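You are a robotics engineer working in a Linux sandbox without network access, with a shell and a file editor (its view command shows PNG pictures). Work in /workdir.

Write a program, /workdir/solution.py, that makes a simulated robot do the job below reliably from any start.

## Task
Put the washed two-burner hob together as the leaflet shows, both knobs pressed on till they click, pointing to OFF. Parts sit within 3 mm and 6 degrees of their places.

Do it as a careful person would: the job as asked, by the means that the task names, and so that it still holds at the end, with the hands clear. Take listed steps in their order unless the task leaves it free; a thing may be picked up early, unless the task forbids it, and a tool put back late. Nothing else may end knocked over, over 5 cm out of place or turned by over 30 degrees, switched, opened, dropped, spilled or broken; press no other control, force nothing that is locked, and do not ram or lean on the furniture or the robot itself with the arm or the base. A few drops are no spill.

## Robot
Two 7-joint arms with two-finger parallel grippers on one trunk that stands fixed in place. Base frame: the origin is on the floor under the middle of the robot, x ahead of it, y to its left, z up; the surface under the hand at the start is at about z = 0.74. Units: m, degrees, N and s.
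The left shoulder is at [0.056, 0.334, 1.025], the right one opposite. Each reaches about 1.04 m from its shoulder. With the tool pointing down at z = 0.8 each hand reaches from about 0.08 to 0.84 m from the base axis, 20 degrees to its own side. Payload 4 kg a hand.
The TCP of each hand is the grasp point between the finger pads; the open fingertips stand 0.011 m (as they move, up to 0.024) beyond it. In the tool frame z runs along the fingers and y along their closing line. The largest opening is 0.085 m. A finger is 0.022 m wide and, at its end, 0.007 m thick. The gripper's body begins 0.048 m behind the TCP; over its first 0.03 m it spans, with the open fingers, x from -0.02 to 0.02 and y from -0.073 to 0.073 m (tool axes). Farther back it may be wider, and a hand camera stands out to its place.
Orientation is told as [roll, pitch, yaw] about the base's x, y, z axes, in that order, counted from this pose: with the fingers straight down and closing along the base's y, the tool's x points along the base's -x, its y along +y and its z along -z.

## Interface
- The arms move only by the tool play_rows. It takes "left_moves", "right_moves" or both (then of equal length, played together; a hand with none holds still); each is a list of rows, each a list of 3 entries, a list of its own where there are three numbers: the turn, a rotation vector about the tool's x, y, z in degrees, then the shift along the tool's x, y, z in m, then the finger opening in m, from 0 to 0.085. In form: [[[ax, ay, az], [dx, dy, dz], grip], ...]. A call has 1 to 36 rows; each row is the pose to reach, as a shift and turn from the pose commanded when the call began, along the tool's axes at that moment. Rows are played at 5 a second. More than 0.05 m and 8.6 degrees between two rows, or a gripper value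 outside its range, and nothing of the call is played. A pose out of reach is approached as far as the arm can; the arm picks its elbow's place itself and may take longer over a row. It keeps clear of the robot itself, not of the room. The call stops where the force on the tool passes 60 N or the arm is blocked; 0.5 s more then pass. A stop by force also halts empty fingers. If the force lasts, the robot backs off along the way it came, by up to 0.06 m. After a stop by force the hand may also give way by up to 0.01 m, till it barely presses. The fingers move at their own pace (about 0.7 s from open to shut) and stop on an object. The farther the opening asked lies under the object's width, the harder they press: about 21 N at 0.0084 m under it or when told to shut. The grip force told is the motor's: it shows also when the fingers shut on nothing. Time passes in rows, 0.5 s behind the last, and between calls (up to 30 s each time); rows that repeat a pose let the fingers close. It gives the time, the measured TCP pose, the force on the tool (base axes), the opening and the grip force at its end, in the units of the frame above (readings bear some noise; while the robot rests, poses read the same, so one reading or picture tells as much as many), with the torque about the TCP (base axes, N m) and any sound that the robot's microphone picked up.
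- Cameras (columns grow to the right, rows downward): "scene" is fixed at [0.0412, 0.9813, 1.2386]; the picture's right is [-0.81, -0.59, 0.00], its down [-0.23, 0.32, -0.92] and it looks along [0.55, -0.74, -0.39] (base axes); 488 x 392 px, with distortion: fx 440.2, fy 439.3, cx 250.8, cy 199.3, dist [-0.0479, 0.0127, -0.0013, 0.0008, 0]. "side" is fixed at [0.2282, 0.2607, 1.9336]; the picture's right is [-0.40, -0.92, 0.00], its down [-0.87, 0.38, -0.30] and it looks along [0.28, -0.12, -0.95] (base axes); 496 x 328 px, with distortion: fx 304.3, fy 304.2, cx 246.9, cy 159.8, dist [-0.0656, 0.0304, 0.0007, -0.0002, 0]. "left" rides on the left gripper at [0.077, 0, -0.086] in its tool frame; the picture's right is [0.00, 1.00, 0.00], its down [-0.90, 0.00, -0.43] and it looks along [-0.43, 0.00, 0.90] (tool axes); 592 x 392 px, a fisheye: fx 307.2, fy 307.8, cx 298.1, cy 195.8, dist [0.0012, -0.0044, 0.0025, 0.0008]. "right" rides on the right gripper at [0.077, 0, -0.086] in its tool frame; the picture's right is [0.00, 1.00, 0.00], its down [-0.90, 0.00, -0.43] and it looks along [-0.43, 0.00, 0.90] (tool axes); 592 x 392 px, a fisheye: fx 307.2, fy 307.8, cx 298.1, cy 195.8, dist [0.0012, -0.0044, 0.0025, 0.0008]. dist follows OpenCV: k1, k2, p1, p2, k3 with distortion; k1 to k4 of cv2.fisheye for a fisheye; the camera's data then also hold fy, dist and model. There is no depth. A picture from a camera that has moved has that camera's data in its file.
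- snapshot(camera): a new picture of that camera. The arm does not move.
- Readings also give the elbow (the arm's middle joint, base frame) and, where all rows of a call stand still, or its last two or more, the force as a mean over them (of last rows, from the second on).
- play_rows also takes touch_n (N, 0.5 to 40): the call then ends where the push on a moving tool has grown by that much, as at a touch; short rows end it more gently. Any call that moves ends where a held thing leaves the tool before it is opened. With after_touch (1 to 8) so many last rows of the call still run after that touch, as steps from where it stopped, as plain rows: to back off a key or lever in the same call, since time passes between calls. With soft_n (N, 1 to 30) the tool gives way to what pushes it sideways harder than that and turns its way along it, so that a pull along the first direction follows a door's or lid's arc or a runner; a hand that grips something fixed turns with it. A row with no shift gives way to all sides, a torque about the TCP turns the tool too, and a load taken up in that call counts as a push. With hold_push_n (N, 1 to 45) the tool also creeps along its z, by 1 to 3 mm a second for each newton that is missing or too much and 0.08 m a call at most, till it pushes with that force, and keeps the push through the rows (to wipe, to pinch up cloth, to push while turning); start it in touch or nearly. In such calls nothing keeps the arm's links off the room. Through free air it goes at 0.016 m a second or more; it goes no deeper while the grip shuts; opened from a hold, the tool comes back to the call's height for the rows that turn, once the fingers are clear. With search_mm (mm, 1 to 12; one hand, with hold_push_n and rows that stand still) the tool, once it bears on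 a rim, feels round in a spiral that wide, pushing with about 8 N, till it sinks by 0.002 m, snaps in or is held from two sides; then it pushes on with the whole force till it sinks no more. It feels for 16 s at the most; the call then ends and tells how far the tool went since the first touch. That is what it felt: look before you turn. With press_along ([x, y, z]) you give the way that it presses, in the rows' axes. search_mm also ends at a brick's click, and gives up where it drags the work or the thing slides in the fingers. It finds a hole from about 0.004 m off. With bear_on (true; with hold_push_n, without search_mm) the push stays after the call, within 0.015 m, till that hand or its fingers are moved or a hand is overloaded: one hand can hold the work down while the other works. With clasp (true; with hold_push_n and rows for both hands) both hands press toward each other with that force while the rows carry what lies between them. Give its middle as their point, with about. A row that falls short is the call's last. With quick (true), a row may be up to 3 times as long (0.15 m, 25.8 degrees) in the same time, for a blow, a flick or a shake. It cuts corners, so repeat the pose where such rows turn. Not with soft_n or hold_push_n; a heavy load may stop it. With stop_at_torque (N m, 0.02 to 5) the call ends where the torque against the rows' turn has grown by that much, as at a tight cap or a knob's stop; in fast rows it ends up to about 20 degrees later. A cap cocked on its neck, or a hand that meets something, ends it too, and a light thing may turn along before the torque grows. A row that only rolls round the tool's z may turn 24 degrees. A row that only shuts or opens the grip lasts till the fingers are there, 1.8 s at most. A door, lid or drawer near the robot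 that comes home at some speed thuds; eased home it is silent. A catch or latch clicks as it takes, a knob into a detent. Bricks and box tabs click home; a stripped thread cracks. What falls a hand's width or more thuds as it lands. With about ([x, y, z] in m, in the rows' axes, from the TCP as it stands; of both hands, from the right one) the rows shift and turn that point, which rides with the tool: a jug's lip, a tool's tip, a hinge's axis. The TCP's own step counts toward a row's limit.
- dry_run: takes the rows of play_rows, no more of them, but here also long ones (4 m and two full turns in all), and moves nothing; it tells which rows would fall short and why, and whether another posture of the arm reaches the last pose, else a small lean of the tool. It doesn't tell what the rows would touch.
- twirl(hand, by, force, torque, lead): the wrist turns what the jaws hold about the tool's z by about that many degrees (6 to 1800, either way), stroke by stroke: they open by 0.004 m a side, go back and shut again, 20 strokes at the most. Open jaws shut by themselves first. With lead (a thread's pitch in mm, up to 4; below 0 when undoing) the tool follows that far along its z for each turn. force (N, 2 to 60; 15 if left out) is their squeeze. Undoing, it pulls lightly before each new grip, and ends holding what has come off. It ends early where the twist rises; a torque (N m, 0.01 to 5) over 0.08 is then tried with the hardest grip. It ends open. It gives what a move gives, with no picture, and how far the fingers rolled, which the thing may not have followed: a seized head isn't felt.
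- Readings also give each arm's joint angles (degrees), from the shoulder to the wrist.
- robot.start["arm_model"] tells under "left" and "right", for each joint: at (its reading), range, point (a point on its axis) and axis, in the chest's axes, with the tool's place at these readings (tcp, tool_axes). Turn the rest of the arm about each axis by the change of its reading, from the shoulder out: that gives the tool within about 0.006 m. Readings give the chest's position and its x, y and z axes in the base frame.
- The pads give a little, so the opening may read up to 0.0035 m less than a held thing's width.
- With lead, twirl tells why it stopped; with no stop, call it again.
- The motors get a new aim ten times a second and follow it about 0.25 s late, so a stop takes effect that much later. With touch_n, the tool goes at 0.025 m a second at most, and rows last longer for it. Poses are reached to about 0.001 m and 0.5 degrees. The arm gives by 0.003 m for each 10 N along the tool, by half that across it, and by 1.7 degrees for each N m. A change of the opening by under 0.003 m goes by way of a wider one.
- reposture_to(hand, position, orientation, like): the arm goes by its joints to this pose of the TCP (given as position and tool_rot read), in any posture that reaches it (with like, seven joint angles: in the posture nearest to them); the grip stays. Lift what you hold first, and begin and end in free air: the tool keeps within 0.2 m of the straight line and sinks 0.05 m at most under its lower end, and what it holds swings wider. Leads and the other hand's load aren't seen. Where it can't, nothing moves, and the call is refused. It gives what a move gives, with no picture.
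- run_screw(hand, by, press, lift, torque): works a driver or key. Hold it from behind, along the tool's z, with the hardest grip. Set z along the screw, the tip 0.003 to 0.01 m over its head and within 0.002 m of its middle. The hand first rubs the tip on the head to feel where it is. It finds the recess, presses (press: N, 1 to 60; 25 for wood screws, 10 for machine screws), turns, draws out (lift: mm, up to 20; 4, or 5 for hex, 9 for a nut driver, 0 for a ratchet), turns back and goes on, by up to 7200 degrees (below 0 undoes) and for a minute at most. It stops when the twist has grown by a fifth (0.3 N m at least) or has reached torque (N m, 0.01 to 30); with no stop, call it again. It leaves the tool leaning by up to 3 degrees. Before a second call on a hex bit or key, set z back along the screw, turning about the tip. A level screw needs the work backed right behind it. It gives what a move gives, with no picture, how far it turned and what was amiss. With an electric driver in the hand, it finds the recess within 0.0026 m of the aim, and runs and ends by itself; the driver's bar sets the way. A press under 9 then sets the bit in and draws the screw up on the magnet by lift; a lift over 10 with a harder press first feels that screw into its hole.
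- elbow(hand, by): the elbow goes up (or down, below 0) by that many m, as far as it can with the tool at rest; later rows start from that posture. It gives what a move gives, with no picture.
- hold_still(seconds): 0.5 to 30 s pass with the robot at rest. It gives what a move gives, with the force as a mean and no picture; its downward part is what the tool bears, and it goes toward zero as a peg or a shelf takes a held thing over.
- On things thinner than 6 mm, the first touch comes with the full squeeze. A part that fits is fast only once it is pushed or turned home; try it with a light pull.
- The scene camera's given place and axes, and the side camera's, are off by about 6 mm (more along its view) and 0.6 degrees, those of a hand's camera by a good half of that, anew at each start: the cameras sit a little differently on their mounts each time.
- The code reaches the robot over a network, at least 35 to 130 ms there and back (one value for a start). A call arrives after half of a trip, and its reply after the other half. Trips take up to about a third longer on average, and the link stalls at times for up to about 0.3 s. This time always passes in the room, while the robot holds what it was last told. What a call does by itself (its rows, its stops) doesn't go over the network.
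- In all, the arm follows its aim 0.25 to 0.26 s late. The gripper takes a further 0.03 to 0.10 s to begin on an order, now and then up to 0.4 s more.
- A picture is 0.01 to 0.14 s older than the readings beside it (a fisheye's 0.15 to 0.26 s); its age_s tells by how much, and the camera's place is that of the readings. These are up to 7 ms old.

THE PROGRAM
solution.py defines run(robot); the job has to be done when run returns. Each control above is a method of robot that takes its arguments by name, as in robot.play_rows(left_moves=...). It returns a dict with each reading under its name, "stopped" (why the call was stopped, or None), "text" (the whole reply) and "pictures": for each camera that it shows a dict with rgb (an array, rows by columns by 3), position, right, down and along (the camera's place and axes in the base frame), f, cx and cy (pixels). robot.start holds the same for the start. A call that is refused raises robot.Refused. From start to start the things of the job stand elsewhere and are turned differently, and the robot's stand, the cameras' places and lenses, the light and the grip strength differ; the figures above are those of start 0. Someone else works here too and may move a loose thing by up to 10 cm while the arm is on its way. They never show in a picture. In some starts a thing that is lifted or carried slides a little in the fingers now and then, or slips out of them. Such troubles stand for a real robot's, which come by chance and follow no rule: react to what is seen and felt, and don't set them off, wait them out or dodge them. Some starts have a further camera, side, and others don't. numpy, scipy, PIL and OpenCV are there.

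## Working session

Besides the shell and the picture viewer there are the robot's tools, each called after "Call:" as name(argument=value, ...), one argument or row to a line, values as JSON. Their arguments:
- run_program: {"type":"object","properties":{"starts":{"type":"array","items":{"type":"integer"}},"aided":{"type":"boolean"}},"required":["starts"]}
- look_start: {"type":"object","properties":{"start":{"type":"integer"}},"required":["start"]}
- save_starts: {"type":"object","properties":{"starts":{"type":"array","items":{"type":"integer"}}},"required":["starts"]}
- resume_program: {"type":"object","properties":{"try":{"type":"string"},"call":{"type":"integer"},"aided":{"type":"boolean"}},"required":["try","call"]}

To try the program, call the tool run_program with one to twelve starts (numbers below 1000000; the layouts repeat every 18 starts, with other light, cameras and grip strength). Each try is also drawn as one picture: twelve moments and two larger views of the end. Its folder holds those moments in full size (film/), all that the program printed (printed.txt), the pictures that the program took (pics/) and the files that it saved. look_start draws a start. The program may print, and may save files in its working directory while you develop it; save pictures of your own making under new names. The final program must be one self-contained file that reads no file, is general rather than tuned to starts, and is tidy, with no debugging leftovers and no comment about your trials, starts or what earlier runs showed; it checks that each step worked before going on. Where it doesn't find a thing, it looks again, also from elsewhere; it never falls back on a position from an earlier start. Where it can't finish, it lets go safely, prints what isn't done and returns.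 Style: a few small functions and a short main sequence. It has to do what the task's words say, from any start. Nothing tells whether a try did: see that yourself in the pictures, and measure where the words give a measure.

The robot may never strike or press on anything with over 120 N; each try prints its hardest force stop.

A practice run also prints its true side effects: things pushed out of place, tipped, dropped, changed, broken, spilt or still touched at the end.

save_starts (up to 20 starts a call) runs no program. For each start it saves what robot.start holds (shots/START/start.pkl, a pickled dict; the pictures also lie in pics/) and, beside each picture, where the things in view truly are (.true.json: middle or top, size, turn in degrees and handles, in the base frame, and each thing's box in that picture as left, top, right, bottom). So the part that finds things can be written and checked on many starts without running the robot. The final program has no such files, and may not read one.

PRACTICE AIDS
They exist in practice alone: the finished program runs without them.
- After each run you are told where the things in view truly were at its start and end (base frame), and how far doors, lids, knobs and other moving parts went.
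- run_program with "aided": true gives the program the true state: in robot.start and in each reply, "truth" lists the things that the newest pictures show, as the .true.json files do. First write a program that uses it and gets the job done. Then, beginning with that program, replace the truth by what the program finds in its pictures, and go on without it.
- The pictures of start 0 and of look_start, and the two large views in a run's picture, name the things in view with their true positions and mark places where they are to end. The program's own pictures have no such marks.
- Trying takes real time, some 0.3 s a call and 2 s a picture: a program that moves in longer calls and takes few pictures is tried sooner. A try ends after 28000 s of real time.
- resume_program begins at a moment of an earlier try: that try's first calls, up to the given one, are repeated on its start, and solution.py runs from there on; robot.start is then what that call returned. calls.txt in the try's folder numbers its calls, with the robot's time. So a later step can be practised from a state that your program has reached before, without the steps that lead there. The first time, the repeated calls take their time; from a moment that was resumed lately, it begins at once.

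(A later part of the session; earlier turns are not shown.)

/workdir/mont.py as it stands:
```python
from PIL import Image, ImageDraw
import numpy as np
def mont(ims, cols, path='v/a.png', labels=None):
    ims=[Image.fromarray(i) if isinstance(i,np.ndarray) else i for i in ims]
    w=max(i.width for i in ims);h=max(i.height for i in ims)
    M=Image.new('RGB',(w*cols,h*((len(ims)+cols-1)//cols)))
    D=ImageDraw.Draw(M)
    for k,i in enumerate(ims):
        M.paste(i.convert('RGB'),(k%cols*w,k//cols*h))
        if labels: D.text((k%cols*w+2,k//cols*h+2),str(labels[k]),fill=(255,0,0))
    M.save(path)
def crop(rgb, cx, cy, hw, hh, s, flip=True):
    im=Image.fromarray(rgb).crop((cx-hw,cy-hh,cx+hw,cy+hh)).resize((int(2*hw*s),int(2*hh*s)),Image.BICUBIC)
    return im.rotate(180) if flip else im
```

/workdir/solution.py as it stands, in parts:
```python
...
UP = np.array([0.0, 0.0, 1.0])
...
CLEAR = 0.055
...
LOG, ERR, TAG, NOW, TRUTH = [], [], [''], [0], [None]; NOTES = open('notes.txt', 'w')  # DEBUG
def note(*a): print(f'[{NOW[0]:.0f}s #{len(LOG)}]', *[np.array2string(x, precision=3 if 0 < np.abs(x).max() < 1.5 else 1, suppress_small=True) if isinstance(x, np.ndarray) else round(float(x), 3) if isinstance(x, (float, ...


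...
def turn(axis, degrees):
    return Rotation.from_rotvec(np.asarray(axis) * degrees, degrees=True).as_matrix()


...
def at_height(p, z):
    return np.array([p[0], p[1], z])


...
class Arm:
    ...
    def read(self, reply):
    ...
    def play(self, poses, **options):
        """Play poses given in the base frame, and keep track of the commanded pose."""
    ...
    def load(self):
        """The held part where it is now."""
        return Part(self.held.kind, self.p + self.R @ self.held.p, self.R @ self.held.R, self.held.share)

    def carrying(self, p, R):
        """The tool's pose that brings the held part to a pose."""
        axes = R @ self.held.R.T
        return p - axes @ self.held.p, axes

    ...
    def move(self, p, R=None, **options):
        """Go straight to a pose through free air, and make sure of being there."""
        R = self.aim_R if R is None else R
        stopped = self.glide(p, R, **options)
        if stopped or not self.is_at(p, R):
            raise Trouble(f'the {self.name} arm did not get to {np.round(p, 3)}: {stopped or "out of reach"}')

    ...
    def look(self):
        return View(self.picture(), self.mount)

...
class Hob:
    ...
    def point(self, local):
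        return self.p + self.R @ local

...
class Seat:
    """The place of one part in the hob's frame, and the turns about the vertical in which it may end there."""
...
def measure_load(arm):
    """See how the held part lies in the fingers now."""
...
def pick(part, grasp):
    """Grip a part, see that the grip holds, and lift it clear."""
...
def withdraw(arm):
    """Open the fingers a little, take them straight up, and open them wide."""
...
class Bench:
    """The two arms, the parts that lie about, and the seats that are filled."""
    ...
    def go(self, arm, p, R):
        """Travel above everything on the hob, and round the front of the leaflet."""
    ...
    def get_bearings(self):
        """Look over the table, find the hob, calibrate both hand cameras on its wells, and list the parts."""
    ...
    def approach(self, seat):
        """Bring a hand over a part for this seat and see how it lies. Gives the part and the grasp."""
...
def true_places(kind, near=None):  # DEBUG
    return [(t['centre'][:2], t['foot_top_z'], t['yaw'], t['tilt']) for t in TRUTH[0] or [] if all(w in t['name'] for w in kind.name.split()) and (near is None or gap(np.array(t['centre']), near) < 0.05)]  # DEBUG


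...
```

```bash
cd /workdir && cat src/e_plan.py src/f_job.py
```

```text
@dataclass
class Handling:
    """How a family of parts is gripped and seated. Lengths in m."""
    offset: float   # of the grip point from the part's axis, along the closing line
    height: float   # of the grip point over the part's foot
    depth: float    # of the fingertips beyond the grip point
    width: float    # between the pads, or 0 for the part's diameter
    lean: int       # the most that the tool may lean about its closing line, in degrees
    seat: float     # the height of the seated part's foot over the hob's top
    entry: float    # how far above that the part first meets its seat
    release: float  # how far above that it is let go, for want of room for the fingers; or 0


HANDLING = {'cup': Handling(0, 0.030, 0.007, 0, 24, -0.030, 0.012, 0),
            'dish': Handling(0.0695, 0.0085, 0.003, 0.0155, 0, -0.010, 0.018, 0.006),
            'crown': Handling(0, 0.0115, 0.005, 0, 24, 0.001, 0.006, 0),
            'disc': Handling(0, 0.0085, 0.003, 0, 16, 0.013, 0.005, 0),
            'rest': Handling(0.0565, 0.042, 0.005, 0.046, 56, -0.005, 0.014, 0.002),
            'knob': Handling(0, 0.015, 0.006, 0.0325, 16, 0.002, 0.010, 0)}


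class Seat:
    """The place of one part in the hob's frame, and the turns about the vertical in which it may end there."""

    def __init__(self, hob, family, side):
        self.kind = KINDS.get(family) or KINDS[f'{hob.size(side)} {family}']
        self.name = f"{'left' if side > 0 else 'right'} {self.kind.name}"
        self.side = side
        self.p = (STEM if family == 'knob' else WELL) * [1, side, 1] + HANDLING[family].seat * UP
        self.turns = {'knob': [0], 'rest': [45, 135, 225, 315]}.get(family, range(0, 360, 15))

    def holds(self, hob, part):
        """Whether a part sits here."""
        miss = hob.local(part.p) - self.p
        twist = min(abs(wrap(heading(part.R[:, 0]) - hob.yaw - angle)) for angle in self.turns)
        return (np.hypot(*miss[:2]) < 0.0025 and abs(miss[2]) < 0.0025 and slant(part.R) < 3.5
                and (twist < 4 or not len(self.kind.spokes)))


@dataclass(eq=False)
class Grasp:
    """A way to take a part: the arm, the tool's pose, the opening to come with, and the part's axes on its seat."""
    arm: Arm
    p: np.ndarray
    R: np.ndarray
    opening: float
    final: np.ndarray


def grip_width(kind):
    return HANDLING[kind.family].width or 2 * kind.radius


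def grip_poses(part):
    """Tool poses that grip a part, with their lean: round its middle, on a dish's rim, or by the ends of a rest's bar."""
    handling = HANDLING[part.kind.family]
    for yaw in range(0, 360, 90 if part.kind.family == 'rest' else 15):
        upright = part.R @ tool_axes(yaw)
        for offset in {handling.offset, -handling.offset}:
            point = part.p + offset * upright[:, 1] + handling.height * part.R[:, 2]
            for lean in range(-min(handling.lean, 16), handling.lean + 1, 8):
                R = upright @ turn([0, 1, 0], lean)
                yield point + (handling.depth - fingertip(grip_width(part.kind))) * R[:, 2], R, lean


def hand_spheres(opening):
    """The hand as spheres in the tool's frame: x, y, z and radius."""
    half, tip = opening / 2, fingertip(opening)
    finger = [(0.007, half + 0.004, tip - 0.004, 0.004), (0.005, half + 0.007, tip - 0.013, 0.007),
              (0.005, half + 0.007, tip - 0.03, 0.007), (0.007, half + 0.02, tip - 0.052, 0.013),
              (0.006, 0.03 + 0.66 * half, -0.066, 0.015)]
    return np.array([(a * x, b * y, z, r) for x, y, z, r in finger for a in (-1, 1) for b in (-1, 1)]
                    + [(0, 0, -0.095, 0.045), (0, 0, -0.17, 0.05), (0, 0, -0.25, 0.055), (*CAMERA_IN_TOOL, 0.028)])


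def clearance(p, R, opening, hob, others):
    """The least room between the hand and the hob, the leaflet that stands behind it, and other parts."""
    spheres = hand_spheres(opening)
    centres = p + spheres[:, :3] @ R.T
    x, y, z = hob.local(centres).T
    gaps = [[np.abs(x + 0.02) - 0.147, np.abs(y) - 0.25, z],
            [0.89 * (0.16 - x) + 0.45 * (z + HOB_HEIGHT), np.abs(y) - 0.27, z - 0.2]]
    gaps += [[np.linalg.norm((centres - other.p)[:, :2], axis=1) - other.kind.radius,
              centres[:, 2] - other.p[2] - other.kind.height] for other in others]
    return min(np.min(np.linalg.norm(np.maximum(sides, 0), axis=0) - spheres[:, 3]) for sides in gaps)


def plan_grasp(arms, part, seat, others):
    """The easiest way to take a part to its seat, or None."""
    best, best_cost = None, np.inf
    opening = min(grip_width(part.kind) + 0.02, OPEN)
    for arm in arms:
        hob = arm.hob
        target = hob.point(seat.p)
        for p, R, lean in grip_poses(part):
            cost = (arm.strain(p, R) + arm.strain(p + (hob.p[2] + CLEAR - part.p[2]) * UP, R) + (lean / 16) ** 2
                    + 0.002 * abs(arm.wrist_turn(p, R) - arm.wrist_turn(arm.p, arm.R)) + 2 * abs(target[1] - arm.shoulder[1]))
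            if cost < best_cost:
                cost += max(0.0, 3 - clearance(p, R, opening, hob, others) / 0.005) ** 3
            for angle in seat.turns if cost < best_cost else []:
                final = hob.R @ turn(UP, angle)
                spin = final @ part.R.T
                there, axes = target + spin @ (p - part.p), spin @ R
                total = (cost + arm.strain(there, axes) + arm.strain(there + (CLEAR - seat.p[2]) * UP, axes)
                         + 0.003 * abs(arm.wrist_turn(there, axes) - arm.wrist_turn(p, R)))
                if total < best_cost:
                    best, best_cost = Grasp(arm, p, R, opening, final), total
    if best: best.cost = best_cost  # DEBUG
    return best


def refit(views, part, shift=0.002, tilt=3):
    """Measure a part anew, starting from where it is thought to be."""
    spread = [shift] * 3 + [tilt, tilt, 5 if len(part.kind.spokes) else 0.01]
    found = measure(views, part.kind, part.p, part.R, spread, (8, 5, 3, 2, 1.5))
    LOG[-1].update(part=(found.kind.name, found.p, found.R), guess=(part.p, part.R))  # DEBUG
    return found


def measure_load(arm):
    """See how the held part lies in the fingers now."""
    view, guess = arm.look(), arm.load()
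    if not arm.holds():
        raise Trouble(f'the {guess.kind.name} slipped out of the fingers')
    part = refit([view], guess)
    if part.share < 0.6:
        note('in hand poor', part.share)  # DEBUG
        pivot = arm.p + fingertip(arm.width) * arm.R[:, 2]
        planes = [(pivot + T @ (guess.p - pivot) - sag * UP, T @ guess.R) for T in tilts(7, 3) for sag in (0, 0.006)]
        part = max(filter(None, [part, find_askew(view, guess.kind, planes, 0.015)]), key=lambda part: part.share)
    note('in hand', (part.p - guess.p) @ arm.R * 1000, Rotation.from_matrix(arm.R.T @ part.R @ guess.R.T @ arm.R).as_rotvec(degrees=True), part.share, 'w', arm.width * 1000)  # DEBUG
    if part.share < 0.5 or slant(guess.R.T @ part.R) > 12:
        raise Trouble(f'the {guess.kind.name} hangs askew in the fingers')
    arm.take(part)


def descend(part, grasp):
    """Bring the open fingers down round a part, having seen that it is still there. Gives the part as seen."""
    arm, handling = grasp.arm, HANDLING[part.kind.family]
    rise = (part.kind.height - handling.height + handling.depth + 0.012) * UP
    arm.grip = grasp.opening
    arm.move(grasp.p + rise + 0.02 * UP, grasp.R, step=0.025)
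    arm.move(grasp.p + rise, step=0.005, touch_n=4)
    seen = refit([arm.look()], part, 0.002, 0.1 if slant(part.R) < 1 else 2)
    note('near', (seen.p - part.p) * 1000, seen.share)  # DEBUG
    if seen.share < 0.5 or gap(seen.p, part.p) > 0.005:
        raise Trouble(f'the {part.kind.name} is no longer where it was')
    seen.p[2] = part.p[2]
    goal = grasp.p + seen.p - part.p
    stopped = arm.glide(arm.aim_p + goal + 0.004 * UP - arm.p, step=0.004, touch_n=4)
    stopped = stopped or arm.glide(arm.aim_p + goal - arm.p, step=0.002, touch_n=4)
    note('down', bool(stopped), (arm.p - goal) * 1000, 'lean', slant(-grasp.R), 'twist', arm.wrist_turn(grasp.p, grasp.R), 'cost', grasp.cost)  # DEBUG
    if arm.p[2] - goal[2] > 0.003:
        raise Trouble(f'the fingers met something on the way down to the {part.kind.name}')
    return seen


def feel_along_rim(arm, opening):
    """A dish is held well only where the pads lie flat on its rim, and so close furthest: feel for such a spot."""
    dish, p, R = arm.load(), arm.aim_p, arm.aim_R
    for angle in (6, -6, -12, 12, 3, -3, -9, 9):
        note('rim', arm.width * 1000)  # DEBUG
        if arm.width < grip_width(dish.kind):
            return
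        arm.set_grip(opening)
        spin = turn(dish.R[:, 2], angle)
        arm.move(dish.p + spin @ (p - dish.p), spin @ R, step=0.005)
        arm.set_grip(0)


def pick(part, grasp):
    """Grip a part, see that the grip holds, and lift it clear."""
    arm, family = grasp.arm, part.kind.family
    seen = descend(part, grasp)
    arm.set_grip(0)
    arm.take(seen)
    arm.held.p[1] = ((part.p - grasp.p) @ grasp.R)[1]
    note('grip', arm.width * 1000, arm.reply[arm.name + '_finger_force'])  # DEBUG
    if abs(arm.width - grip_width(part.kind)) > 0.004:
        arm.set_grip(grasp.opening)
        raise Trouble(f'the fingers did not get hold of the {part.kind.name}')
    if family == 'dish':
        feel_along_rim(arm, grasp.opening)
        arm.move(arm.aim_p + 0.04 * UP, step=0.01)
        measure_load(arm)
    arm.move(at_height(arm.aim_p, grasp.p[2] + arm.hob.p[2] + CLEAR - part.p[2]), step=0.02)


def insert(arm, seat, final):
    """Lower the held part into its seat, feeling for the way in if it meets a rim. Tells whether it went home."""
    family, target = seat.kind.family, arm.hob.point(seat.p)
    handling = HANDLING[family]

    def miss():
        return arm.load().p - target

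    def is_home():
        return 'snap' in arm.sounds if family == 'knob' else miss()[2] < handling.release + 0.003

    def push(force, **options):
        arm.play([(arm.aim_p, arm.aim_R)] * 5, hold_push_n=force, press_along=(-UP @ arm.aim_R).tolist(), **options)
        note('push', force, options, miss() * 1000, arm.force, arm.reply['stopped'])  # DEBUG

    arm.move(*arm.carrying(target + (handling.entry + 0.012) * UP, final), step=0.015)
    measure_load(arm)
    arm.move(*arm.carrying(target + (handling.entry + 0.009) * UP, final), step=0.002)
    for rise in (0.006, 0.003):
        arm.move(arm.aim_p - miss() + (handling.entry + rise) * UP, step=0.002)
    note('above', miss() * 1000)  # DEBUG
    arm.sounds = ''
    arm.glide(arm.aim_p - miss() + (handling.release or -0.003) * UP, step=0.002, touch_n=6)
    note('seat', bool(arm.reply['stopped']), miss() * 1000, arm.force)  # DEBUG
    if arm.holds() and not is_home():
        push(25 if family == 'knob' else 10, search_mm=3)
    if arm.holds() and not is_home() and family == 'knob':
        push(30)
    return is_home() or not arm.holds()


def withdraw(arm):
    """Open the fingers a little, take them straight up, and open them wide."""
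    if arm.grip == 0:
        arm.set_grip(arm.width + 0.012)
    arm.glide(arm.aim_p + 0.012 * UP, step=0.006)
    arm.glide(at_height(arm.aim_p, max(arm.aim_p[2], arm.hob.p[2] + CLEAR + 0.025)))
    arm.set_grip(OPEN)


class Bench:
    """The two arms, the parts that lie about, and the seats that are filled."""

    def __init__(self, robot):
        self.arms = [Arm(robot, 'left'), Arm(robot, 'right')]
        self.loose, self.filled = [], []

    def use(self, arm):
        for other in self.arms:
            if other is not arm and not other.parked:
                other.park()

    def go(self, arm, p, R):
        """Travel above everything on the hob, and round the front of the leaflet."""
        self.use(arm)
        height, step = max(p[2], min(arm.aim_p[2], 0.95)), 0.025 if arm.holds() else 0.04
        start, end = arm.hob.local(arm.aim_p), arm.hob.local(p)
        if abs(start[1] - end[1]) > 0.1:
            for (x, y, _), axes in ((start, arm.aim_R), (end, R)):
                if x > 0.06:
                    arm.travel(at_height(arm.hob.point([0.03, y, 0]), height), axes, height, step=step)
        arm.travel(p, R, height, step=step)

    def survey_pictures(self, arm, shift=0.0):
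        self.use(arm)
        shots = []
        for x, y, lean in ((0.42, 0.45, 0), (0.68, 0.45, -12), (0.68, 0.15, -12), (0.42, 0.13, 0)):
            arm.travel(np.array([x - shift, arm.side * (y + shift), 1.05]), tool_axes(arm.side * 20, 0, lean), 1.0)
            shots.append(arm.picture())
        return shots

    def get_bearings(self):
        """Look over the table, find the hob, calibrate both hand cameras on its wells, and list the parts."""
        for arm in self.arms:
            arm.park()
        for shift in (0.0, 0.08):
            shots = {arm: self.survey_pictures(arm, shift) for arm in self.arms}
            hob = find_hob([View(shot, np.zeros(6)) for arm in self.arms for shot in shots[arm]])
            if hob:
                break
        else:
            raise Trouble('the hob was not found')
        for arm in self.arms[::-1]:
            self.use(arm)
            close = []
            for twist, lean in ((10, 15), (90, 25), (180, 5), (270, 15)):
                arm.travel(*arm.viewpoint(hob.point(WELL * arm.side), twist, lean, 0.2), hob.p[2] + CLEAR + 0.02)
                close.append(arm.picture())
            arm.mount, arm.hob, share = calibrate(shots[arm] + close, hob)
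            note('cal', arm.name, arm.mount * ([1000] * 3 + [1] * 3), arm.hob.p * 1000, arm.hob.yaw, arm.hob.big_side, share)  # DEBUG
            if share < 0.6:
                raise Trouble(f'the {arm.name} camera could not be calibrated')
        self.loose = distinct([part for arm in self.arms for shot in shots[arm]
                               for part in on_table(arm.hob, View(shot, arm.mount), shot['tcp'] + [0.03, 0, 0], 0.3)])
        note('seen', len(self.loose), sorted((round(float(part.share), 2), part.kind.name) for part in self.loose)[:3])  # DEBUG

    def remember(self, seen):
        self.loose = seen + [old for old in self.loose if all(gap(old.p, new.p) > 0.03 for new in seen)]

    def astray(self, hob, view, kind, centre, reach):
        """The parts of a kind that a picture shows on the hob or aslant, other than on a filled seat."""
        taken = [hob.point(seat.p) for seat in self.filled if seat.kind.family == kind.family]

        def free(p):
            return all(gap(p, other) > 0.02 for other in taken)

        levels = np.arange(-0.03, 0.045, 0.012) if hob.covers(centre) else np.arange(-HOB_HEIGHT, -0.03, 0.012)
        planes = [(at_height(centre, hob.p[2] + z), T) for z in levels for T in tilts(10, 2)]
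        found = (find_parts(view, [kind], at_height(centre, hob.p[2]), 2 * reach, lambda p: free(p) and hob.covers(p))
                 + [find_askew(view, kind, planes, reach, free)])
        note('astray', [(part.p, round(slant(part.R)), part.share) for part in found if part], true_places(kind))  # DEBUG
        return distinct(filter(None, found))

    def search(self, kind, last_seen, everywhere):
        """Look for a part that is not on the list, from further off and from two sides. Tells whether it was found."""
        hob, known = self.arms[0].hob, sum(part.kind is kind for part in self.loose)
        spots = sorted((hob.point([x, side * y, 0]) for x, y in SEARCH_SPOTS * everywhere for side in (1, -1)),
                       key=lambda spot: gap(spot, last_seen))
        for spot, twist in [(last_seen, 20), (last_seen, 200)] + [(spot, twist) for twist in (20, 200) for spot in spots]:
            arm = self.arms[int(hob.local(spot)[1] < 0)]
            spot = at_height(spot, hob.p[2] if hob.covers(spot) else hob.table)
            self.go(arm, *arm.viewpoint(spot, twist, 5, 0.3))
            view = arm.look()
            self.remember(on_table(arm.hob, view, spot, 0.22))
            note('search', spot, twist, [q.p for q in self.loose if q.kind is kind], true_places(kind))  # DEBUG
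            if sum(part.kind is kind for part in self.loose) <= known:
                self.remember(self.astray(arm.hob, view, kind, spot, 0.1))
            if sum(part.kind is kind for part in self.loose) > known:
                return True

    def approach(self, seat):
        """Bring a hand over a part for this seat and see how it lies. Gives the part and the grasp."""
        looked, last_seen = None, self.arms[0].hob.point(seat.p)
        for _ in range(8):
            if not any(part.kind is seat.kind for part in self.loose) and not self.search(seat.kind, last_seen, True):
                raise Trouble(f'no {seat.kind.name} was found')
            part = max((part for part in self.loose if part.kind is seat.kind), key=lambda part: seat.side * part.p[1])
            self.loose.remove(part)
            grasp = plan_grasp(self.arms, part, seat, self.loose)
            if not grasp:
                raise Trouble(f'the {seat.kind.name} is out of reach')
            arm, last_seen = grasp.arm, part.p
            above = grasp.p + (arm.hob.p[2] + CLEAR - part.p[2]) * UP
            if looked is arm and np.linalg.norm(above - arm.p) < 0.02:
                arm.move(above, grasp.R)
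                return part, grasp
            self.go(arm, above, grasp.R)
            view, looked = arm.look(), arm
            seen = on_table(arm.hob, view, part.p, 0.15)
            if part.p[2] > arm.hob.table + 0.004 or slant(part.R) > 2:
                seen += [found for found in [refit([view], part, 0.006, 4)] if found.share > 0.5]
            note('look', arm.name, part.p, [(q.kind.name, round(float(q.share), 2), round(gap(q.p, part.p) * 1000)) for q in seen])  # DEBUG
            self.remember(seen)
            if not any(found.kind is seat.kind and gap(found.p, part.p) < 0.11 for found in seen):
                self.search(seat.kind, last_seen, False)
                looked = None
        raise Trouble(f'the {seat.kind.name} could not be pinned down')

    def place(self, grasp, seat):
        """Carry the held part to its seat and put it in."""
        arm = grasp.arm
        above = at_height(arm.hob.point(seat.p), arm.hob.p[2] + CLEAR)
        for _ in range(3):
            self.go(arm, *arm.carrying(above, grasp.final))
            measure_load(arm)
            if insert(arm, seat, grasp.final):
                return
        raise Trouble(f'the {seat.kind.name} does not go in')

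    def put_back(self, grasp):
        """Set down what is still in the fingers where it was taken from, high enough for a part that dangles."""
        arm = grasp.arm
        if gap(arm.p, grasp.p) > 0.03:
            self.go(arm, at_height(grasp.p, arm.hob.p[2] + CLEAR + 2 * arm.held.kind.radius), grasp.R)
            arm.glide(grasp.p + arm.held.kind.radius * 2 * UP)
        arm.glide(at_height(arm.aim_p, grasp.p[2] - 0.003), step=0.005, touch_n=6)

    def is_seated(self, arm, seat, final):
        """Look at a seat, from more sides if in doubt. A part that lies there amiss goes back on the list."""
        guess, views = Part(seat.kind, arm.hob.point(seat.p), final, 0), []
        for twist in (None, 20, 200):
            if twist:
                self.go(arm, *arm.viewpoint(guess.p, twist, 10, 0.2))
            views.append(arm.look())
            part = refit(views, guess)
            note('check', (part.p - guess.p) * 1000, Rotation.from_matrix(part.R @ final.T).as_rotvec(degrees=True), part.share, true_places(seat.kind, guess.p))  # DEBUG
            if part.share > 0.55 and seat.holds(arm.hob, part):
                return True
        parts = [part] + [refit(views, rough, 0.004) for rough in self.astray(arm.hob, views[-1], seat.kind, guess.p, 0.04)]
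        self.remember(distinct([part for part in parts if part.share > 0.55]))
        return False

    def fill(self, seat):
        """Get a part onto a seat, and try again when something goes wrong."""
        TAG[0] = seat.name; note('=====', TAG[0])  # DEBUG
        for _ in range(6):
            part, grasp = self.approach(seat)
            arm, known = grasp.arm, len(self.loose)
            try:
                pick(part, grasp)
                self.place(grasp, seat)
            except Trouble as trouble:
                note('TROUBLE', trouble, arm.p)  # DEBUG
                if arm.holds():
                    self.put_back(grasp)
            last_seen = arm.load().p if arm.grip == 0 else part.p
            withdraw(arm)
            if gap(last_seen, arm.hob.point(seat.p)) < 0.05 and self.is_seated(arm, seat, grasp.final):
                return self.filled.append(seat)
            if len(self.loose) == known:
                self.search(seat.kind, last_seen, False)
        raise Trouble(f'the {seat.name} could not be seated')

    def stand_back(self):
        """Set down whatever is held right where the hand is, and take both hands away."""
        for arm in self.arms:
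            if arm.holds():
                arm.glide(at_height(arm.aim_p, arm.hob.table), step=0.005, touch_n=6)
                withdraw(arm)
            if not arm.parked:
                arm.park()


def true_places(kind, near=None):  # DEBUG
    return [(t['centre'][:2], t['foot_top_z'], t['yaw'], t['tilt']) for t in TRUTH[0] or [] if all(w in t['name'] for w in kind.name.split()) and (near is None or gap(np.array(t['centre']), near) < 0.05)]  # DEBUG


def run(robot):
    bench = Bench(robot)
    to_do = [(family, side) for family in HANDLING for side in (1, -1)]
    try:
        bench.get_bearings()
        while to_do:
            bench.fill(Seat(bench.arms[0].hob, *to_do[0]))
            to_do.pop(0)
    except (Trouble, robot.Refused) as trouble:
        print(f'Stopped: {trouble}. Not done:', ', '.join(f"{'left' if side > 0 else 'right'} {family}" for family, side in to_do))
    finally:  # DEBUG
        pickle.dump(LOG, open('log.pkl', 'wb')); pickle.dump(ERR, open('err.pkl', 'wb'))  # DEBUG
    bench.stand_back()
```

```bash
cd /workdir && ls runs | tail -12 && for d in runs/019_start*; do echo == $d; awk '/===== left knob/,0' $d/notes.txt | cut -c1-260; done; cat summ.py; cat raw.py; cat ov.py
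```

```text
014_start0
014_start2
015_start0
016_start0
017_start0
017_start18
018_start0
018_start18
019_start0
019_start15
019_start3
019_start4
== runs/019_start0
[568s #68] ===== left knob
[582s #69] look left [0.485 0.12  0.74 ] [('knob', 0.97, 70), ('knob', 0.97, 2)]
[589s #70] near [-2.2  0.1 -2.9] 0.714
[592s #70] down False [ 0.702 -0.136 -0.503] lean 0.011 twist 202.308 cost 0.386
[593s #70] grip 32.5 21.0
[598s #71] in hand [1.227 0.623 1.439] [-0.007  0.889 -0.566] 0.895 w 32.5
[600s #72] in hand [ 0.046  0.005 -0.155] [0.061 0.262 0.045] 0.908 w 32.5
[603s #72] above [ 0.1  0.4 12.9]
[605s #72] seat True [-0.1 -0.1  5.9] [-1.2  0.1  0.8]
[609s #72] STOP stopped in row 5 (left hand): it sank and bears again, or is held from two sides; the commanded pose is now the measured one
[609s #72] push 25 {'search_mm': 3} [-0.1 -0.4 -8.6] [-1.3  0.5  2.5] stopped in row 5 (left hand): it sank and bears again, or is held from two sides; the commanded pose is now the measured one
[610s #72] HEARD snap
[610s #72] push 30 {} [ -0.2  -0.3 -10. ] [-9.4  4.3 30.4] None
[612s #72] HEARD pop
[614s #72] resync left [  1.4  -0.2 -13.4] [-0.032 -0.095  0.   ]
[617s #73] check [-0.626 -0.503 -0.495] [-0.5 -0.9  3.2] 0.923 [([0.557, 0.172], [0.809, 0.831], -87.0, 0)]
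[617s #73] ===== right knob
[620s #74] look left [0.426 0.083 0.738] [('knob', 0.9, 0)]
[628s #75] near [-0.408 -0.073  0.414] 0.769
[630s #75] down False [ 0.606  0.757 -0.066] lean 0.01 twist 183.729 cost 0.77
[632s #75] grip 32.8 20.6
[638s #76] in hand [-2.1 -1.4  0.6] [-0.1  1.2 -7.2] 0.973 w 32.0
[640s #77] in hand [-0.233 -0.191  0.084] [-0.083  0.019 -1.204] 0.973 w 32.0
[643s #77] above [-0.3 -0.6 12.7]
[645s #77] HEARD snap
[645s #77] seat True [-0.206  0.455 -0.928] [-1.7  0.4 -1.1]
[650s #78] check [-0.3  0.1 -1.7] [-1.162  0.154 -0.695] 0.946 [([0.557, 0.072], [0.808, 0.83], -93.0, 0)]
== runs/019_start15
[818s #86] ===== left knob
[823s #87] look right [0.479 0.023 0.74 ] [('knob', 0.93, 78), ('knob', 0.89, 0)]
[830s #88] near [ 0.6  0.1 -1.6] 0.89
[833s #88] down False [-0.47  -0.26   0.366] lean 0.005 twist 49.654 cost 0.897
[834s #88] grip 32.9 27.7
[839s #89] in hand [-0.3  0.1  1.7] [-0.152  0.925  1.255] 0.974 w 32.9
[842s #90] in hand [0.13  0.075 0.189] [-0.13   0.193  0.168] 0.948 w 32.9
[845s #90] above [-0.6  0.7 13.1]
[847s #90] seat False [ 0.662 -0.908 -0.774] [-1.  -1.   2.5]
[851s #90] HEARD snap
[851s #90] STOP stopped in row 5 (right hand): it sank and bears again, or is held from two sides; the commanded pose is now the measured one
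[851s #90] push 25 {'search_mm': 3} [  0.6  -0.2 -12.7] [ 0.1 -1.2  0.8] stopped in row 5 (right hand): it sank and bears again, or is held from two sides; the commanded pose is now the measured one
[856s #91] check [ 0.1 -0.  -1.5] [1.191 0.296 0.472] 0.89 [([0.557, 0.023], [0.808, 0.83], -87.0, 0)]
[856s #91] ===== right knob
[860s #92] look right [ 0.46  -0.053  0.74 ] [('knob', 0.92, 0)]
[867s #93] near [ 0.7 -0.3 -1.7] 0.945
[870s #93] down False [ 0.218 -0.676  0.544] lean 0.004 twist 77.132 cost 0.621
[872s #93] grip 31.5 28.3
[876s #94] in hand [ 2.4 -0.3  0.2] [ 0.201 -1.208  1.184] 0.784 w 31.1
[878s #95] in hand [-2.2  0.1  4.8] [-0.   1.8  1.5] 0.909 w 31.1
[882s #95] above [ 0.2 -0.4 12.9]
[884s #95] HEARD snap
[884s #95] seat True [ 0.499  0.293 -1.11 ] [0.3 0.  0.6]
[889s #96] check [ 0.2 -0.1 -1.8] [ 0.092  0.895 -0.473] 0.957 [([0.557, -0.077], [0.808, 0.83], -90.0, 0)]
== runs/019_start3
[608s #71] ===== left knob
[620s #72] look left [0.482 0.168 0.738] [('knob', 0.92, 0), ('knob', 0.82, 74)]
[630s #73] near [ 0.615 -0.073 -1.395] 0.922
[632s #73] down False [-0.675 -0.75  -0.176] lean 0.009 twist 16.775 cost 0.374
[633s #73] grip 32.5 42.9
[638s #74] in hand [0.1 1.6 1.3] [-0.233  0.646  1.165] 0.923 w 32.5
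[640s #75] in hand [0.026 0.116 0.207] [ 0.326 -0.01   0.327] 0.921 w 32.5
[643s #75] above [-0.2  0.1 13.5]
[645s #75] seat True [ 0.7 -0.3  6.3] [-0.5 -0.1  1.3]
[647s #75] HEARD snap
[647s #75] STOP stopped in row 5 (left hand): it sank and bears again, or is held from two sides; the commanded pose is now the measured one
[647s #75] push 25 {'search_mm': 3} [ 0.8  0.7 -1.9] [ 0.3  0.  -0.7] stopped in row 5 (left hand): it sank and bears again, or is held from two sides; the commanded pose is now the measured one
[653s #76] check [ 0.7  0.5 -2.7] [-0.348  0.763 -0.077] 0.967 [([0.557, 0.172], [0.808, 0.83], -91.0, 0)]
[656s #77] check [ 0.161  0.216 -0.97 ] [-0.054  0.4   -0.155] 0.906 [([0.557, 0.172], [0.808, 0.83], -91.0, 0)]
[656s #77] ===== right knob
[659s #78] look left [0.46  0.098 0.739] [('knob', 0.94, 0)]
[667s #79] near [ 0.5 -0.2 -1.7] 0.934
[670s #79] down False [ 0.329 -0.192  0.259] lean 0.01 twist 19.847 cost 0.998
[671s #79] grip 32.5 42.8
[680s #80] in hand [-1.5 -0.7  1.7] [0.034 0.578 1.487] 0.892 w 32.5
[682s #81] in hand [ 0.255 -0.497 -0.037] [ 0.189  0.103 -0.044] 0.895 w 32.5
[685s #81] above [-0.6 -0.1 13.1]
[687s #81] seat True [-0.1 -0.1  6.7] [-0.2 -0.1  0.5]
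[690s #81] STOP stopped in row 5 (left hand): it sank and bears again, or is held from two sides; the commanded pose is now the measured one
[690s #81] push 25 {'search_mm': 3} [-0.2  0.6 -1.6] [-0.4 -0.9 -0.9] stopped in row 5 (left hand): it sank and bears again, or is held from two sides; the commanded pose is now the measured one
[692s #81] HEARD snap
[692s #81] push 30 {} [-0.2  0.3 -2. ] [-9.7  4.9 28.6] None
[695s #81] resync left [  0.    0.4 -17.7] [-0.207  0.455 -0.4  ]
[698s #82] check [-0.4  0.3 -2.1] [-0.266 -0.77  -0.453] 0.967 [([0.557, 0.072], [0.808, 0.83], -91.0, 0)]
== runs/019_start4
[602s #68] ===== left knob
[607s #69] look right [0.346 0.028 0.741] [('knob', 0.96, 70), ('knob', 0.95, 0)]
[615s #70] near [ 0.77   0.004 -1.221] 0.978
[618s #70] down False [ 0.156  0.688 -0.588] lean 0.009 twist 62.98 cost 1.103
[619s #70] grip 32.5 27.0
[627s #71] in hand [-0.319 -0.362  1.224] [ 0.205  0.749 -1.387] 0.836 w 32.1
[629s #72] in hand [-0.196  0.03  -0.112] [ 0.034  0.251 -1.017] 0.808 w 31.6
[632s #72] above [-0.4  0.3 11.8]
[635s #72] HEARD snap
[635s #72] seat True [-0.187 -0.55  -0.77 ] [ 0.5 -2.6 -1.3]
[640s #73] check [-0.1 -0.1 -1.7] [ 0.948 -0.402 -0.212] 0.791 [([0.457, 0.023], [0.808, 0.83], -90.0, 0)]
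[640s #73] ===== right knob
[643s #74] look right [ 0.376 -0.036  0.741] [('knob', 0.92, 0)]
[650s #75] near [-0.352  0.137 -1.115] 0.924
[652s #75] down False [ 0.271 -0.937  0.913] lean 0.004 twist 220.255 cost 0.609
[654s #75] grip 31.6 26.3
[659s #76] in hand [0.028 0.04  1.227] [-0.209  0.853  0.295] 0.878 w 31.6
[661s #77] in hand [0.167 0.103 0.045] [-0.105  0.085  0.24 ] 0.905 w 31.6
[664s #77] above [ 0.3  0.3 13.3]
[667s #77] HEARD snap
[667s #77] seat True [ 0.042  0.038 -1.045] [1.  0.1 0. ]
[672s #78] check [ 0.177  0.131 -1.288] [-0.491 -0.695 -0.141] 0.946 [([0.457, -0.077], [0.808, 0.83], -90.0, 0)]
import sys,glob,re
for d in sorted(glob.glob('runs/'+sys.argv[1]+'*')):
    L=open(d+'/notes.txt').read().splitlines(); tag=''
    print('#####',d,L[-1].split(']')[0],open(d+'/printed.txt').read().strip()[:300])
    nchk=0
    for l in L:
        if '=====' in l: tag=l.split('===== ')[1]; nchk=0; continue
        if '] check' in l: nchk+=1
        if re.search(r'TROUBLE|STOP|resync|search|astray|poor|\] push|HEARD (?!snap)',l) and not ('knob' in tag and re.search('push 25|it sank',l)) or ('] check' in l and nchk>1) or ('] seen' in l and 'seen 12' not in l):
            print('  ',tag,re.sub(r'np.float64|array','',l)[:230])
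exec(open('dev.py').read())
L=pickle.load(open(sys.argv[1]+'/log.pkl','rb'))
ims=[];labs=[]
for i in sys.argv[2:]:
    s=L[int(i)-1]
    ims.append((255*(s['rgb']/255)**0.8).astype(np.uint8)); labs.append(f"{i} {s['tag']}")
    fam=s['tag'].split()[-1] if s['tag'] else 'zzz'
    print(i,s['tcp'],[(t['centre'],t['foot_top_z'],t['yaw'],t['tilt']) for t in s['truth'] or [] if fam in t['name']])
mont(ims,min(2,len(ims)),labels=labs)
exec(open('dev.py').read())
# usage: ov.py run idx...
L=pickle.load(open(sys.argv[1]+'/log.pkl','rb'))
ims=[];labs=[]
for i in sys.argv[2:]:
    s=L[int(i)-1]; v=View(s,s['mount'])
    if 'part' in s:
        n,p,R=s['part']; ims.append(overlay(v,placed(KINDS[n].edges,p,R),s=440,pad=14,gamma=0.7))
    else: ims.append(cv2.resize(s['rgb'],None,fx=0.74,fy=0.74,interpolation=cv2.INTER_AREA))
    labs.append(f"{i} {s['tag']}")
mont(ims,min(4,len(ims)),labels=labs)
```

View /workdir/start0/pics/000_scene.png

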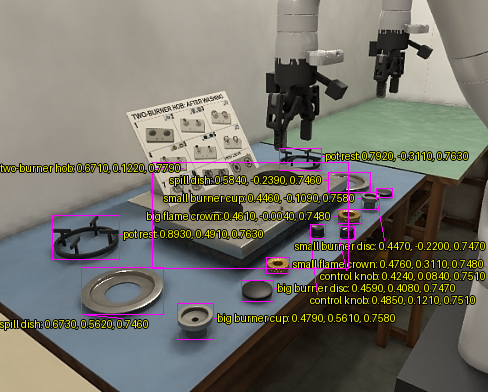

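```bash
cd /workdir && cat dev.py | head -60; sed -n 1,60p exp3.py; ls
```

```text
import glob, pickle, sys
from mont import *
src=''.join(open(f).read() for f in sorted(glob.glob('/workdir/src/*.py')))
exec(compile(src,'src','exec'))
np.set_printoptions(precision=3, suppress=True, linewidth=200)
def datasets():
    return {f.split('/')[1]:pickle.load(open(f,'rb')) for f in sorted(glob.glob('runs/*/data.pkl'))}
def overlay(view, edges, s=3, pad=15, gamma=1.0, mask=False):
    index,pix,_,_,_=edge_profiles(view,edges,2)
    allp=view.project(edges[:,:3])
    lo=np.maximum(np.floor(allp.min(0))-pad,0).astype(int); hi=np.minimum(np.ceil(allp.max(0))+pad,view.rgb.shape[1::-1]).astype(int)
    im=(255*(view.rgb/255)**gamma).astype(np.uint8)
    if mask: im[view.clear==0]=im[view.clear==0]//2+np.array([0,80,0],np.uint8)
    im=im[lo[1]:hi[1],lo[0]:hi[0]]
    if s>20: s=s/max(im.shape)
    im=cv2.resize(im,None,fx=s,fy=s,interpolation=cv2.INTER_CUBIC)
    for p in pix:
        q=((p-lo+0.5)*s-0.5).round().astype(int); cv2.circle(im,tuple(q),1,(255,0,0),-1)
    return im
def kname(n):
    w=n.split()
    return (w[0]+' ' if w[0] in('big','small') else '')+w[-1]
def truth_parts(T):
    return [(kname(t['name']),np.array([t['centre'][0],t['centre'][1],t['foot_top_z'][0]]),t) for t in T if 'hob' not in t['name']]
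def circ(radius, z, facing=0, inward=False, step=0, count=60):
    out = np.array([unit(a) for a in np.arange(count) * 360 / count])
    return np.hstack([(radius * out + z * UP) / 1000, -out if inward else out, np.tile([facing, step], (count, 1))])

def truth_of(arm, word, near):
    r = arm.robot.snapshot(camera=arm.name)
    c = [t for t in r['truth'] if word in t['name'] and gap(np.array(t['centre']), near) < 0.14]
    return min(c, key=lambda t: gap(np.array(t['centre']), near)) if c else dict(tilt=-1, yaw=0, foot_top_z=[0, 0])

def stress(arm, word, near):
    out = []
    p = arm.aim_p
    for amp in (0, 0.04, 0.08, 0.12):
        if amp:
            arm.play([(p + amp * k * UP, arm.aim_R) for k in (1, 1, 0, 0, 1, 1, 0, 0, 0)], quick=True)
        else:
            arm.read(arm.robot.hold_still(seconds=4)); out.append(f"fz {arm.force[2]:.2f} T {np.round(arm.reply[arm.name + '_wrist_torque'], 2)} F {arm.reply[arm.name + '_finger_force']}")
        t = truth_of(arm, word, near)
        out.append(f"{t['tilt']}/{arm.width * 1000:.1f}")
        if t['tilt'] > 10 or not arm.holds(): break
    return ' '.join(out)

def locate(bench, arm, name, near):
    arm.grip = OPEN
    arm.travel(*arm.viewpoint(at_height(near, 0.74), 90, 10, 0.24), 0.88)
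    return min([q for q in bench.on_table(arm, arm.look(), near, 0.12) if q.kind.name == name], key=lambda q: gap(q.p, near))

def trial(arm, word, part, p, R, opening):
    arm.grip = opening
    arm.travel(p + 0.05 * UP, R, p[2] + 0.06)
    arm.glide(p + 0.004 * UP, step=0.005, touch_n=3)
    st = arm.glide(arm.aim_p + p - arm.p, step=0.002, touch_n=3)
    arm.set_grip(0)
    w = arm.width
    arm.glide(p + 0.045 * UP, step=0.015)
    s = stress(arm, word, part.p)
    arm.glide(p + 0.001 * UP, step=0.005, touch_n=8)
    arm.set_grip(opening)
    arm.glide(p + 0.06 * UP)
    return f'stop {bool(st)} w {w * 1000:.1f} | {s}'

def run(robot):
    bench = Bench(robot)
    try:
        bench.get_bearings()
        arm = bench.arms[1]; bench.use(arm)
        part = min([p for p in bench.loose if p.kind.name == 'rest'], key=lambda p: p.p[1])
        def pose(part, depth, lean):
            k = min(range(4), key=lambda k: (part.R @ unit(90 * k))[1])
            out = part.R @ unit(90 * k)
            R = turn(out, lean) @ tool_axes(heading(out) - 90 + 180 * flip)
            return part.p + 0.057 * out + 0.042 * UP + (depth / 1000 - 0.022) * R[:, 2], R
        flip = 0
        for i, (depth, lean) in enumerate([(8, 40), (8, 40), (8, 16), (6, 16), (6, 16), (8, 24), (5, 24), (6, 40), (6, 40), (4, 32), (6, 8), (6, 48)]):
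            part = locate(bench, arm, 'rest', part.p)
            part.p[2] = arm.hob.table
            p, R = pose(part, depth, lean)
            if arm.strain(p, R) > 10: note('skip', depth, lean); continue
            arm.grip = 0.06
            arm.travel(p + 0.05 * UP, R, p[2] + 0.06)
            arm.glide(p + 0.004 * UP, step=0.005, touch_n=3)
            st = arm.glide(arm.aim_p + p - arm.p, step=0.002, touch_n=3)
            miss = (arm.p - p) @ arm.R * 1000
G.pkl
build.sh
cal.pkl
cam.py
collect_main.py
dev.py
exp1.py
exp2.py
exp3.py
lib0.py
lib1.py
mont.py
notes.txt
ov.py
pics
raw.py
runs
shots
solution.py
src
src_v1
start0
summ.py
t1.py
t10.py
t11.py
t12.py
t13.py
t2.py
t3.py
t4.py
t5.py
t6.py
t7.py
t8.py
t9.py
v
```

```bash
cd /workdir && cat > exp4.py <<'EOF'

def curve(arm, target, final, dxy, dyaw, floor=-0.003, limit=9):
    R = turn(UP, dyaw) @ final
    arm.move(*arm.carrying(target + dxy + 0.018 * UP, R), step=0.003)
    for _ in range(2):
        arm.move(arm.aim_p - (arm.load().p - target - dxy) + 0.014 * UP, step=0.002)
    arm.read(arm.robot.hold_still(seconds=1)); f0 = arm.force
    out = []
    arm.sounds = ''
    for _ in range(40):
        arm.play([(arm.aim_p - 0.0006 * UP, arm.aim_R)] * 4)
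        z = (arm.load().p - target)[2]
        f = arm.force - f0
        out.append(f'{z * 1000:.1f}:{f[2]:.1f}' + (f'[{arm.sounds}]' if arm.sounds else ''))
        if abs(f[2]) > limit or z < floor or arm.sounds: break
    note('curve', dxy * 1000, dyaw, ' '.join(out), arm.force - f0, 'w', arm.width * 1000)
    if 'snap' in arm.sounds:
        out = []; arm.sounds = ''
        note('truth', arm.look() and true_places(arm.held.kind, target))
        for _ in range(40):
            arm.play([(arm.aim_p + 0.0008 * UP, arm.aim_R)] * 4)
            z = (arm.load().p - target)[2]
            f = arm.force - f0
            out.append(f'{z * 1000:.1f}:{f[2]:.1f}' + (f'[{arm.sounds}]' if arm.sounds else ''))
            if z > 0.008 or arm.sounds: break
        note('pull', ' '.join(out))
    arm.move(*arm.carrying(target + 0.025 * UP, R), step=0.003)
    measure_load(arm)


def run(robot):
    bench = Bench(robot)
    try:
        bench.get_bearings()
        seat = Seat(bench.arms[0].hob, 'knob', 1)
        part, grasp = bench.approach(seat)
        arm = grasp.arm
        pick(part, grasp)
        target = arm.hob.point(seat.p)
        bench.go(arm, *arm.carrying(at_height(target, arm.hob.p[2] + CLEAR), grasp.final))
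        measure_load(arm)
        arm.move(*arm.carrying(target + 0.022 * UP, grasp.final), step=0.015)
        measure_load(arm)
        for dx, dy, dyaw in [(3, 0, 0), (0, 3, 0), (0, 0, 25), (0, 0, 0), (0, 0, 6), (0, 0, -6), (0, 0, 12), (1, 0, 0), (-1, 0, 0), (0, 1, 0), (0, -1, 0), (0, 1.8, 0), (0, -1.8, 0)]:
            curve(arm, target, grasp.final, np.array([dx, dy, 0]) / 1000, dyaw)
    except Trouble as t:
        note('TROUBLE', t)
    finally:
        pickle.dump(LOG, open('log.pkl', 'wb'))
EOF
cp solution.py solution_good_019.py; cat src/*.py exp4.py > solution.py
```

```text
(no output)
```

Call:
run_program(
  starts=[3],
  aided=true,
)

```text
start 3: the program ran to its end; ended at 133 s after 65 calls; force stops 0; side effects: none; picture: runs/020_start3/film.png
truly, at the start (base frame, m): big burner cup middle [0.464, 0.269, 0.758], turned -167.0 degrees; spill dish middle [0.662, 0.514, 0.746], turned -78.0 degrees; big flame crown middle [0.472, 0.018, 0.748], turned -83.0 degrees; big burner disc middle [0.433, 0.438, 0.747], turned -103.0 degrees; pot rest middle [0.915, 0.52, 0.763], turned -164.0 degrees; small burner cup middle [0.452, -0.094, 0.758], turned 66.0 degrees; spill dish middle [0.589, -0.309, 0.746], turned -89.0 degrees; small flame crown middle [0.455, 0.524, 0.748], turned 114.0 degrees; small burner disc middle [0.454, -0.177, 0.747], turned 100.0 degrees; pot rest middle [0.805, -0.279, 0.763], turned 10.0 degrees; control knob middle [0.46, 0.096, 0.751], turned 109.0 degrees; control knob middle [0.482, 0.167, 0.751], turned -110.0 degrees; two-burner hob middle [0.671, 0.122, 0.779], turned -90.0 degrees
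truly, at the end (base frame, m): big burner cup middle [0.464, 0.269, 0.758], turned -167.0 degrees; spill dish middle [0.662, 0.514, 0.746], turned -78.0 degrees; big flame crown middle [0.472, 0.018, 0.748], turned -83.0 degrees; big burner disc middle [0.433, 0.438, 0.747], turned -103.0 degrees; pot rest middle [0.915, 0.52, 0.763], turned -164.0 degrees; small burner cup middle [0.452, -0.094, 0.758], turned 66.0 degrees; spill dish middle [0.589, -0.309, 0.746], turned -89.0 degrees; small flame crown middle [0.455, 0.524, 0.748], turned 114.0 degrees; small burner disc middle [0.454, -0.177, 0.747], turned 100.0 degrees; pot rest middle [0.805, -0.279, 0.763], turned 10.0 degrees; control knob middle [0.46, 0.096, 0.751], turned 109.0 degrees; control knob middle [0.43, 0.13, 0.751], turned -83.0 degrees; two-burner hob middle [0.671, 0.122, 0.779], turned -90.0 degrees
```

```bash
cd /workdir && cat runs/020_start3/notes.txt | cut -c1-400; tail -8 runs/020_start3/calls.txt
```

```text
[60s #12] cal right [ 1.8  1.4 -1.6 -0.   0.2 -0.2] [691.7 122.4 806.7] -0.005 1 0.941
[91s #16] cal left [-1.1  3.  -5.9 -0.3  0.4  0.1] [691.1 123.8 804.7] -0.018 1 0.91
[91s #16] seen 12 [(0.86, 'rest'), (0.87, 'dish'), (0.89, 'big cup')]
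[126s #17] look left [0.482 0.168 0.738] [('knob', 0.96, 74), ('knob', 0.95, 0), ('big cup', 0.91, 103), ('big crown', 0.88, 149)]
[133s #18] near [-0.256 -0.398 -0.759] 0.18
[133s #18] TROUBLE the knob is no longer where it was
58 124.4 s play_rows
59 125.5 s hold_still
60 125.5 s snapshot
61 128.8 s play_rows
62 130.1 s play_rows
63 131.7 s play_rows
64 132.7 s hold_still
65 132.8 s snapshot
```

```bash
cd /workdir && python - <<'EOF'
s=open('exp4.py').read()
s=s.replace("""        part, grasp = bench.approach(seat)
        arm = grasp.arm
        pick(part, grasp)
""","""        for _ in range(3):
            part, grasp = bench.approach(seat)
            arm = grasp.arm
            try:
                pick(part, grasp); break
            except Trouble:
                withdraw(arm)
""")
open('exp4.py','w').write(s)
EOF
cat src/*.py exp4.py > solution.py
```

```text
(no output)
```

Call:
run_program(
  starts=[3],
  aided=true,
)

```text
start 3: the program ran to its end; ended at 805 s after 590 calls; force stops 0; side effects: hob2 knob small is still touched; picture: runs/021_start3/film.png
truly, at the start (base frame, m): big burner cup middle [0.464, 0.269, 0.758], turned -167.0 degrees; spill dish middle [0.662, 0.514, 0.746], turned -78.0 degrees; big flame crown middle [0.472, 0.018, 0.748], turned -83.0 degrees; big burner disc middle [0.433, 0.438, 0.747], turned -103.0 degrees; pot rest middle [0.915, 0.52, 0.763], turned -164.0 degrees; small burner cup middle [0.452, -0.094, 0.758], turned 66.0 degrees; spill dish middle [0.589, -0.309, 0.746], turned -89.0 degrees; small flame crown middle [0.455, 0.524, 0.748], turned 114.0 degrees; small burner disc middle [0.454, -0.177, 0.747], turned 100.0 degrees; pot rest middle [0.805, -0.279, 0.763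], turned 10.0 degrees; control knob middle [0.46, 0.096, 0.751], turned 109.0 degrees; control knob middle [0.482, 0.167, 0.751], turned -110.0 degrees; two-burner hob middle [0.671, 0.122, 0.779], turned -90.0 degrees
truly, at the end (base frame, m): big burner cup middle [0.464, 0.269, 0.758], turned -167.0 degrees; spill dish middle [0.662, 0.514, 0.746], turned -78.0 degrees; big flame crown middle [0.472, 0.018, 0.748], turned -83.0 degrees; big burner disc middle [0.433, 0.438, 0.747], turned -103.0 degrees; pot rest middle [0.915, 0.52, 0.763], turned -164.0 degrees; small burner cup middle [0.452, -0.094, 0.758], turned 66.0 degrees; spill dish middle [0.589, -0.309, 0.746], turned -89.0 degrees; small flame crown middle [0.455, 0.524, 0.748], turned 114.0 degrees; small burner disc middle [0.454, -0.177, 0.747], turned 100.0 degrees; pot rest middle [0.805, -0.279, 0.763], turned 10.0 degrees; control knob middle [0.46, 0.096, 0.751], turned 109.0 degrees; control knob middle [0.554, 0.17, 0.846], turned -89.0 degrees; two-burner hob middle [0.671, 0.122, 0.779], turned -90.0 degrees; hob leaflet middle [0.954, 0.08, 0.873], turned -92.0 degrees
```

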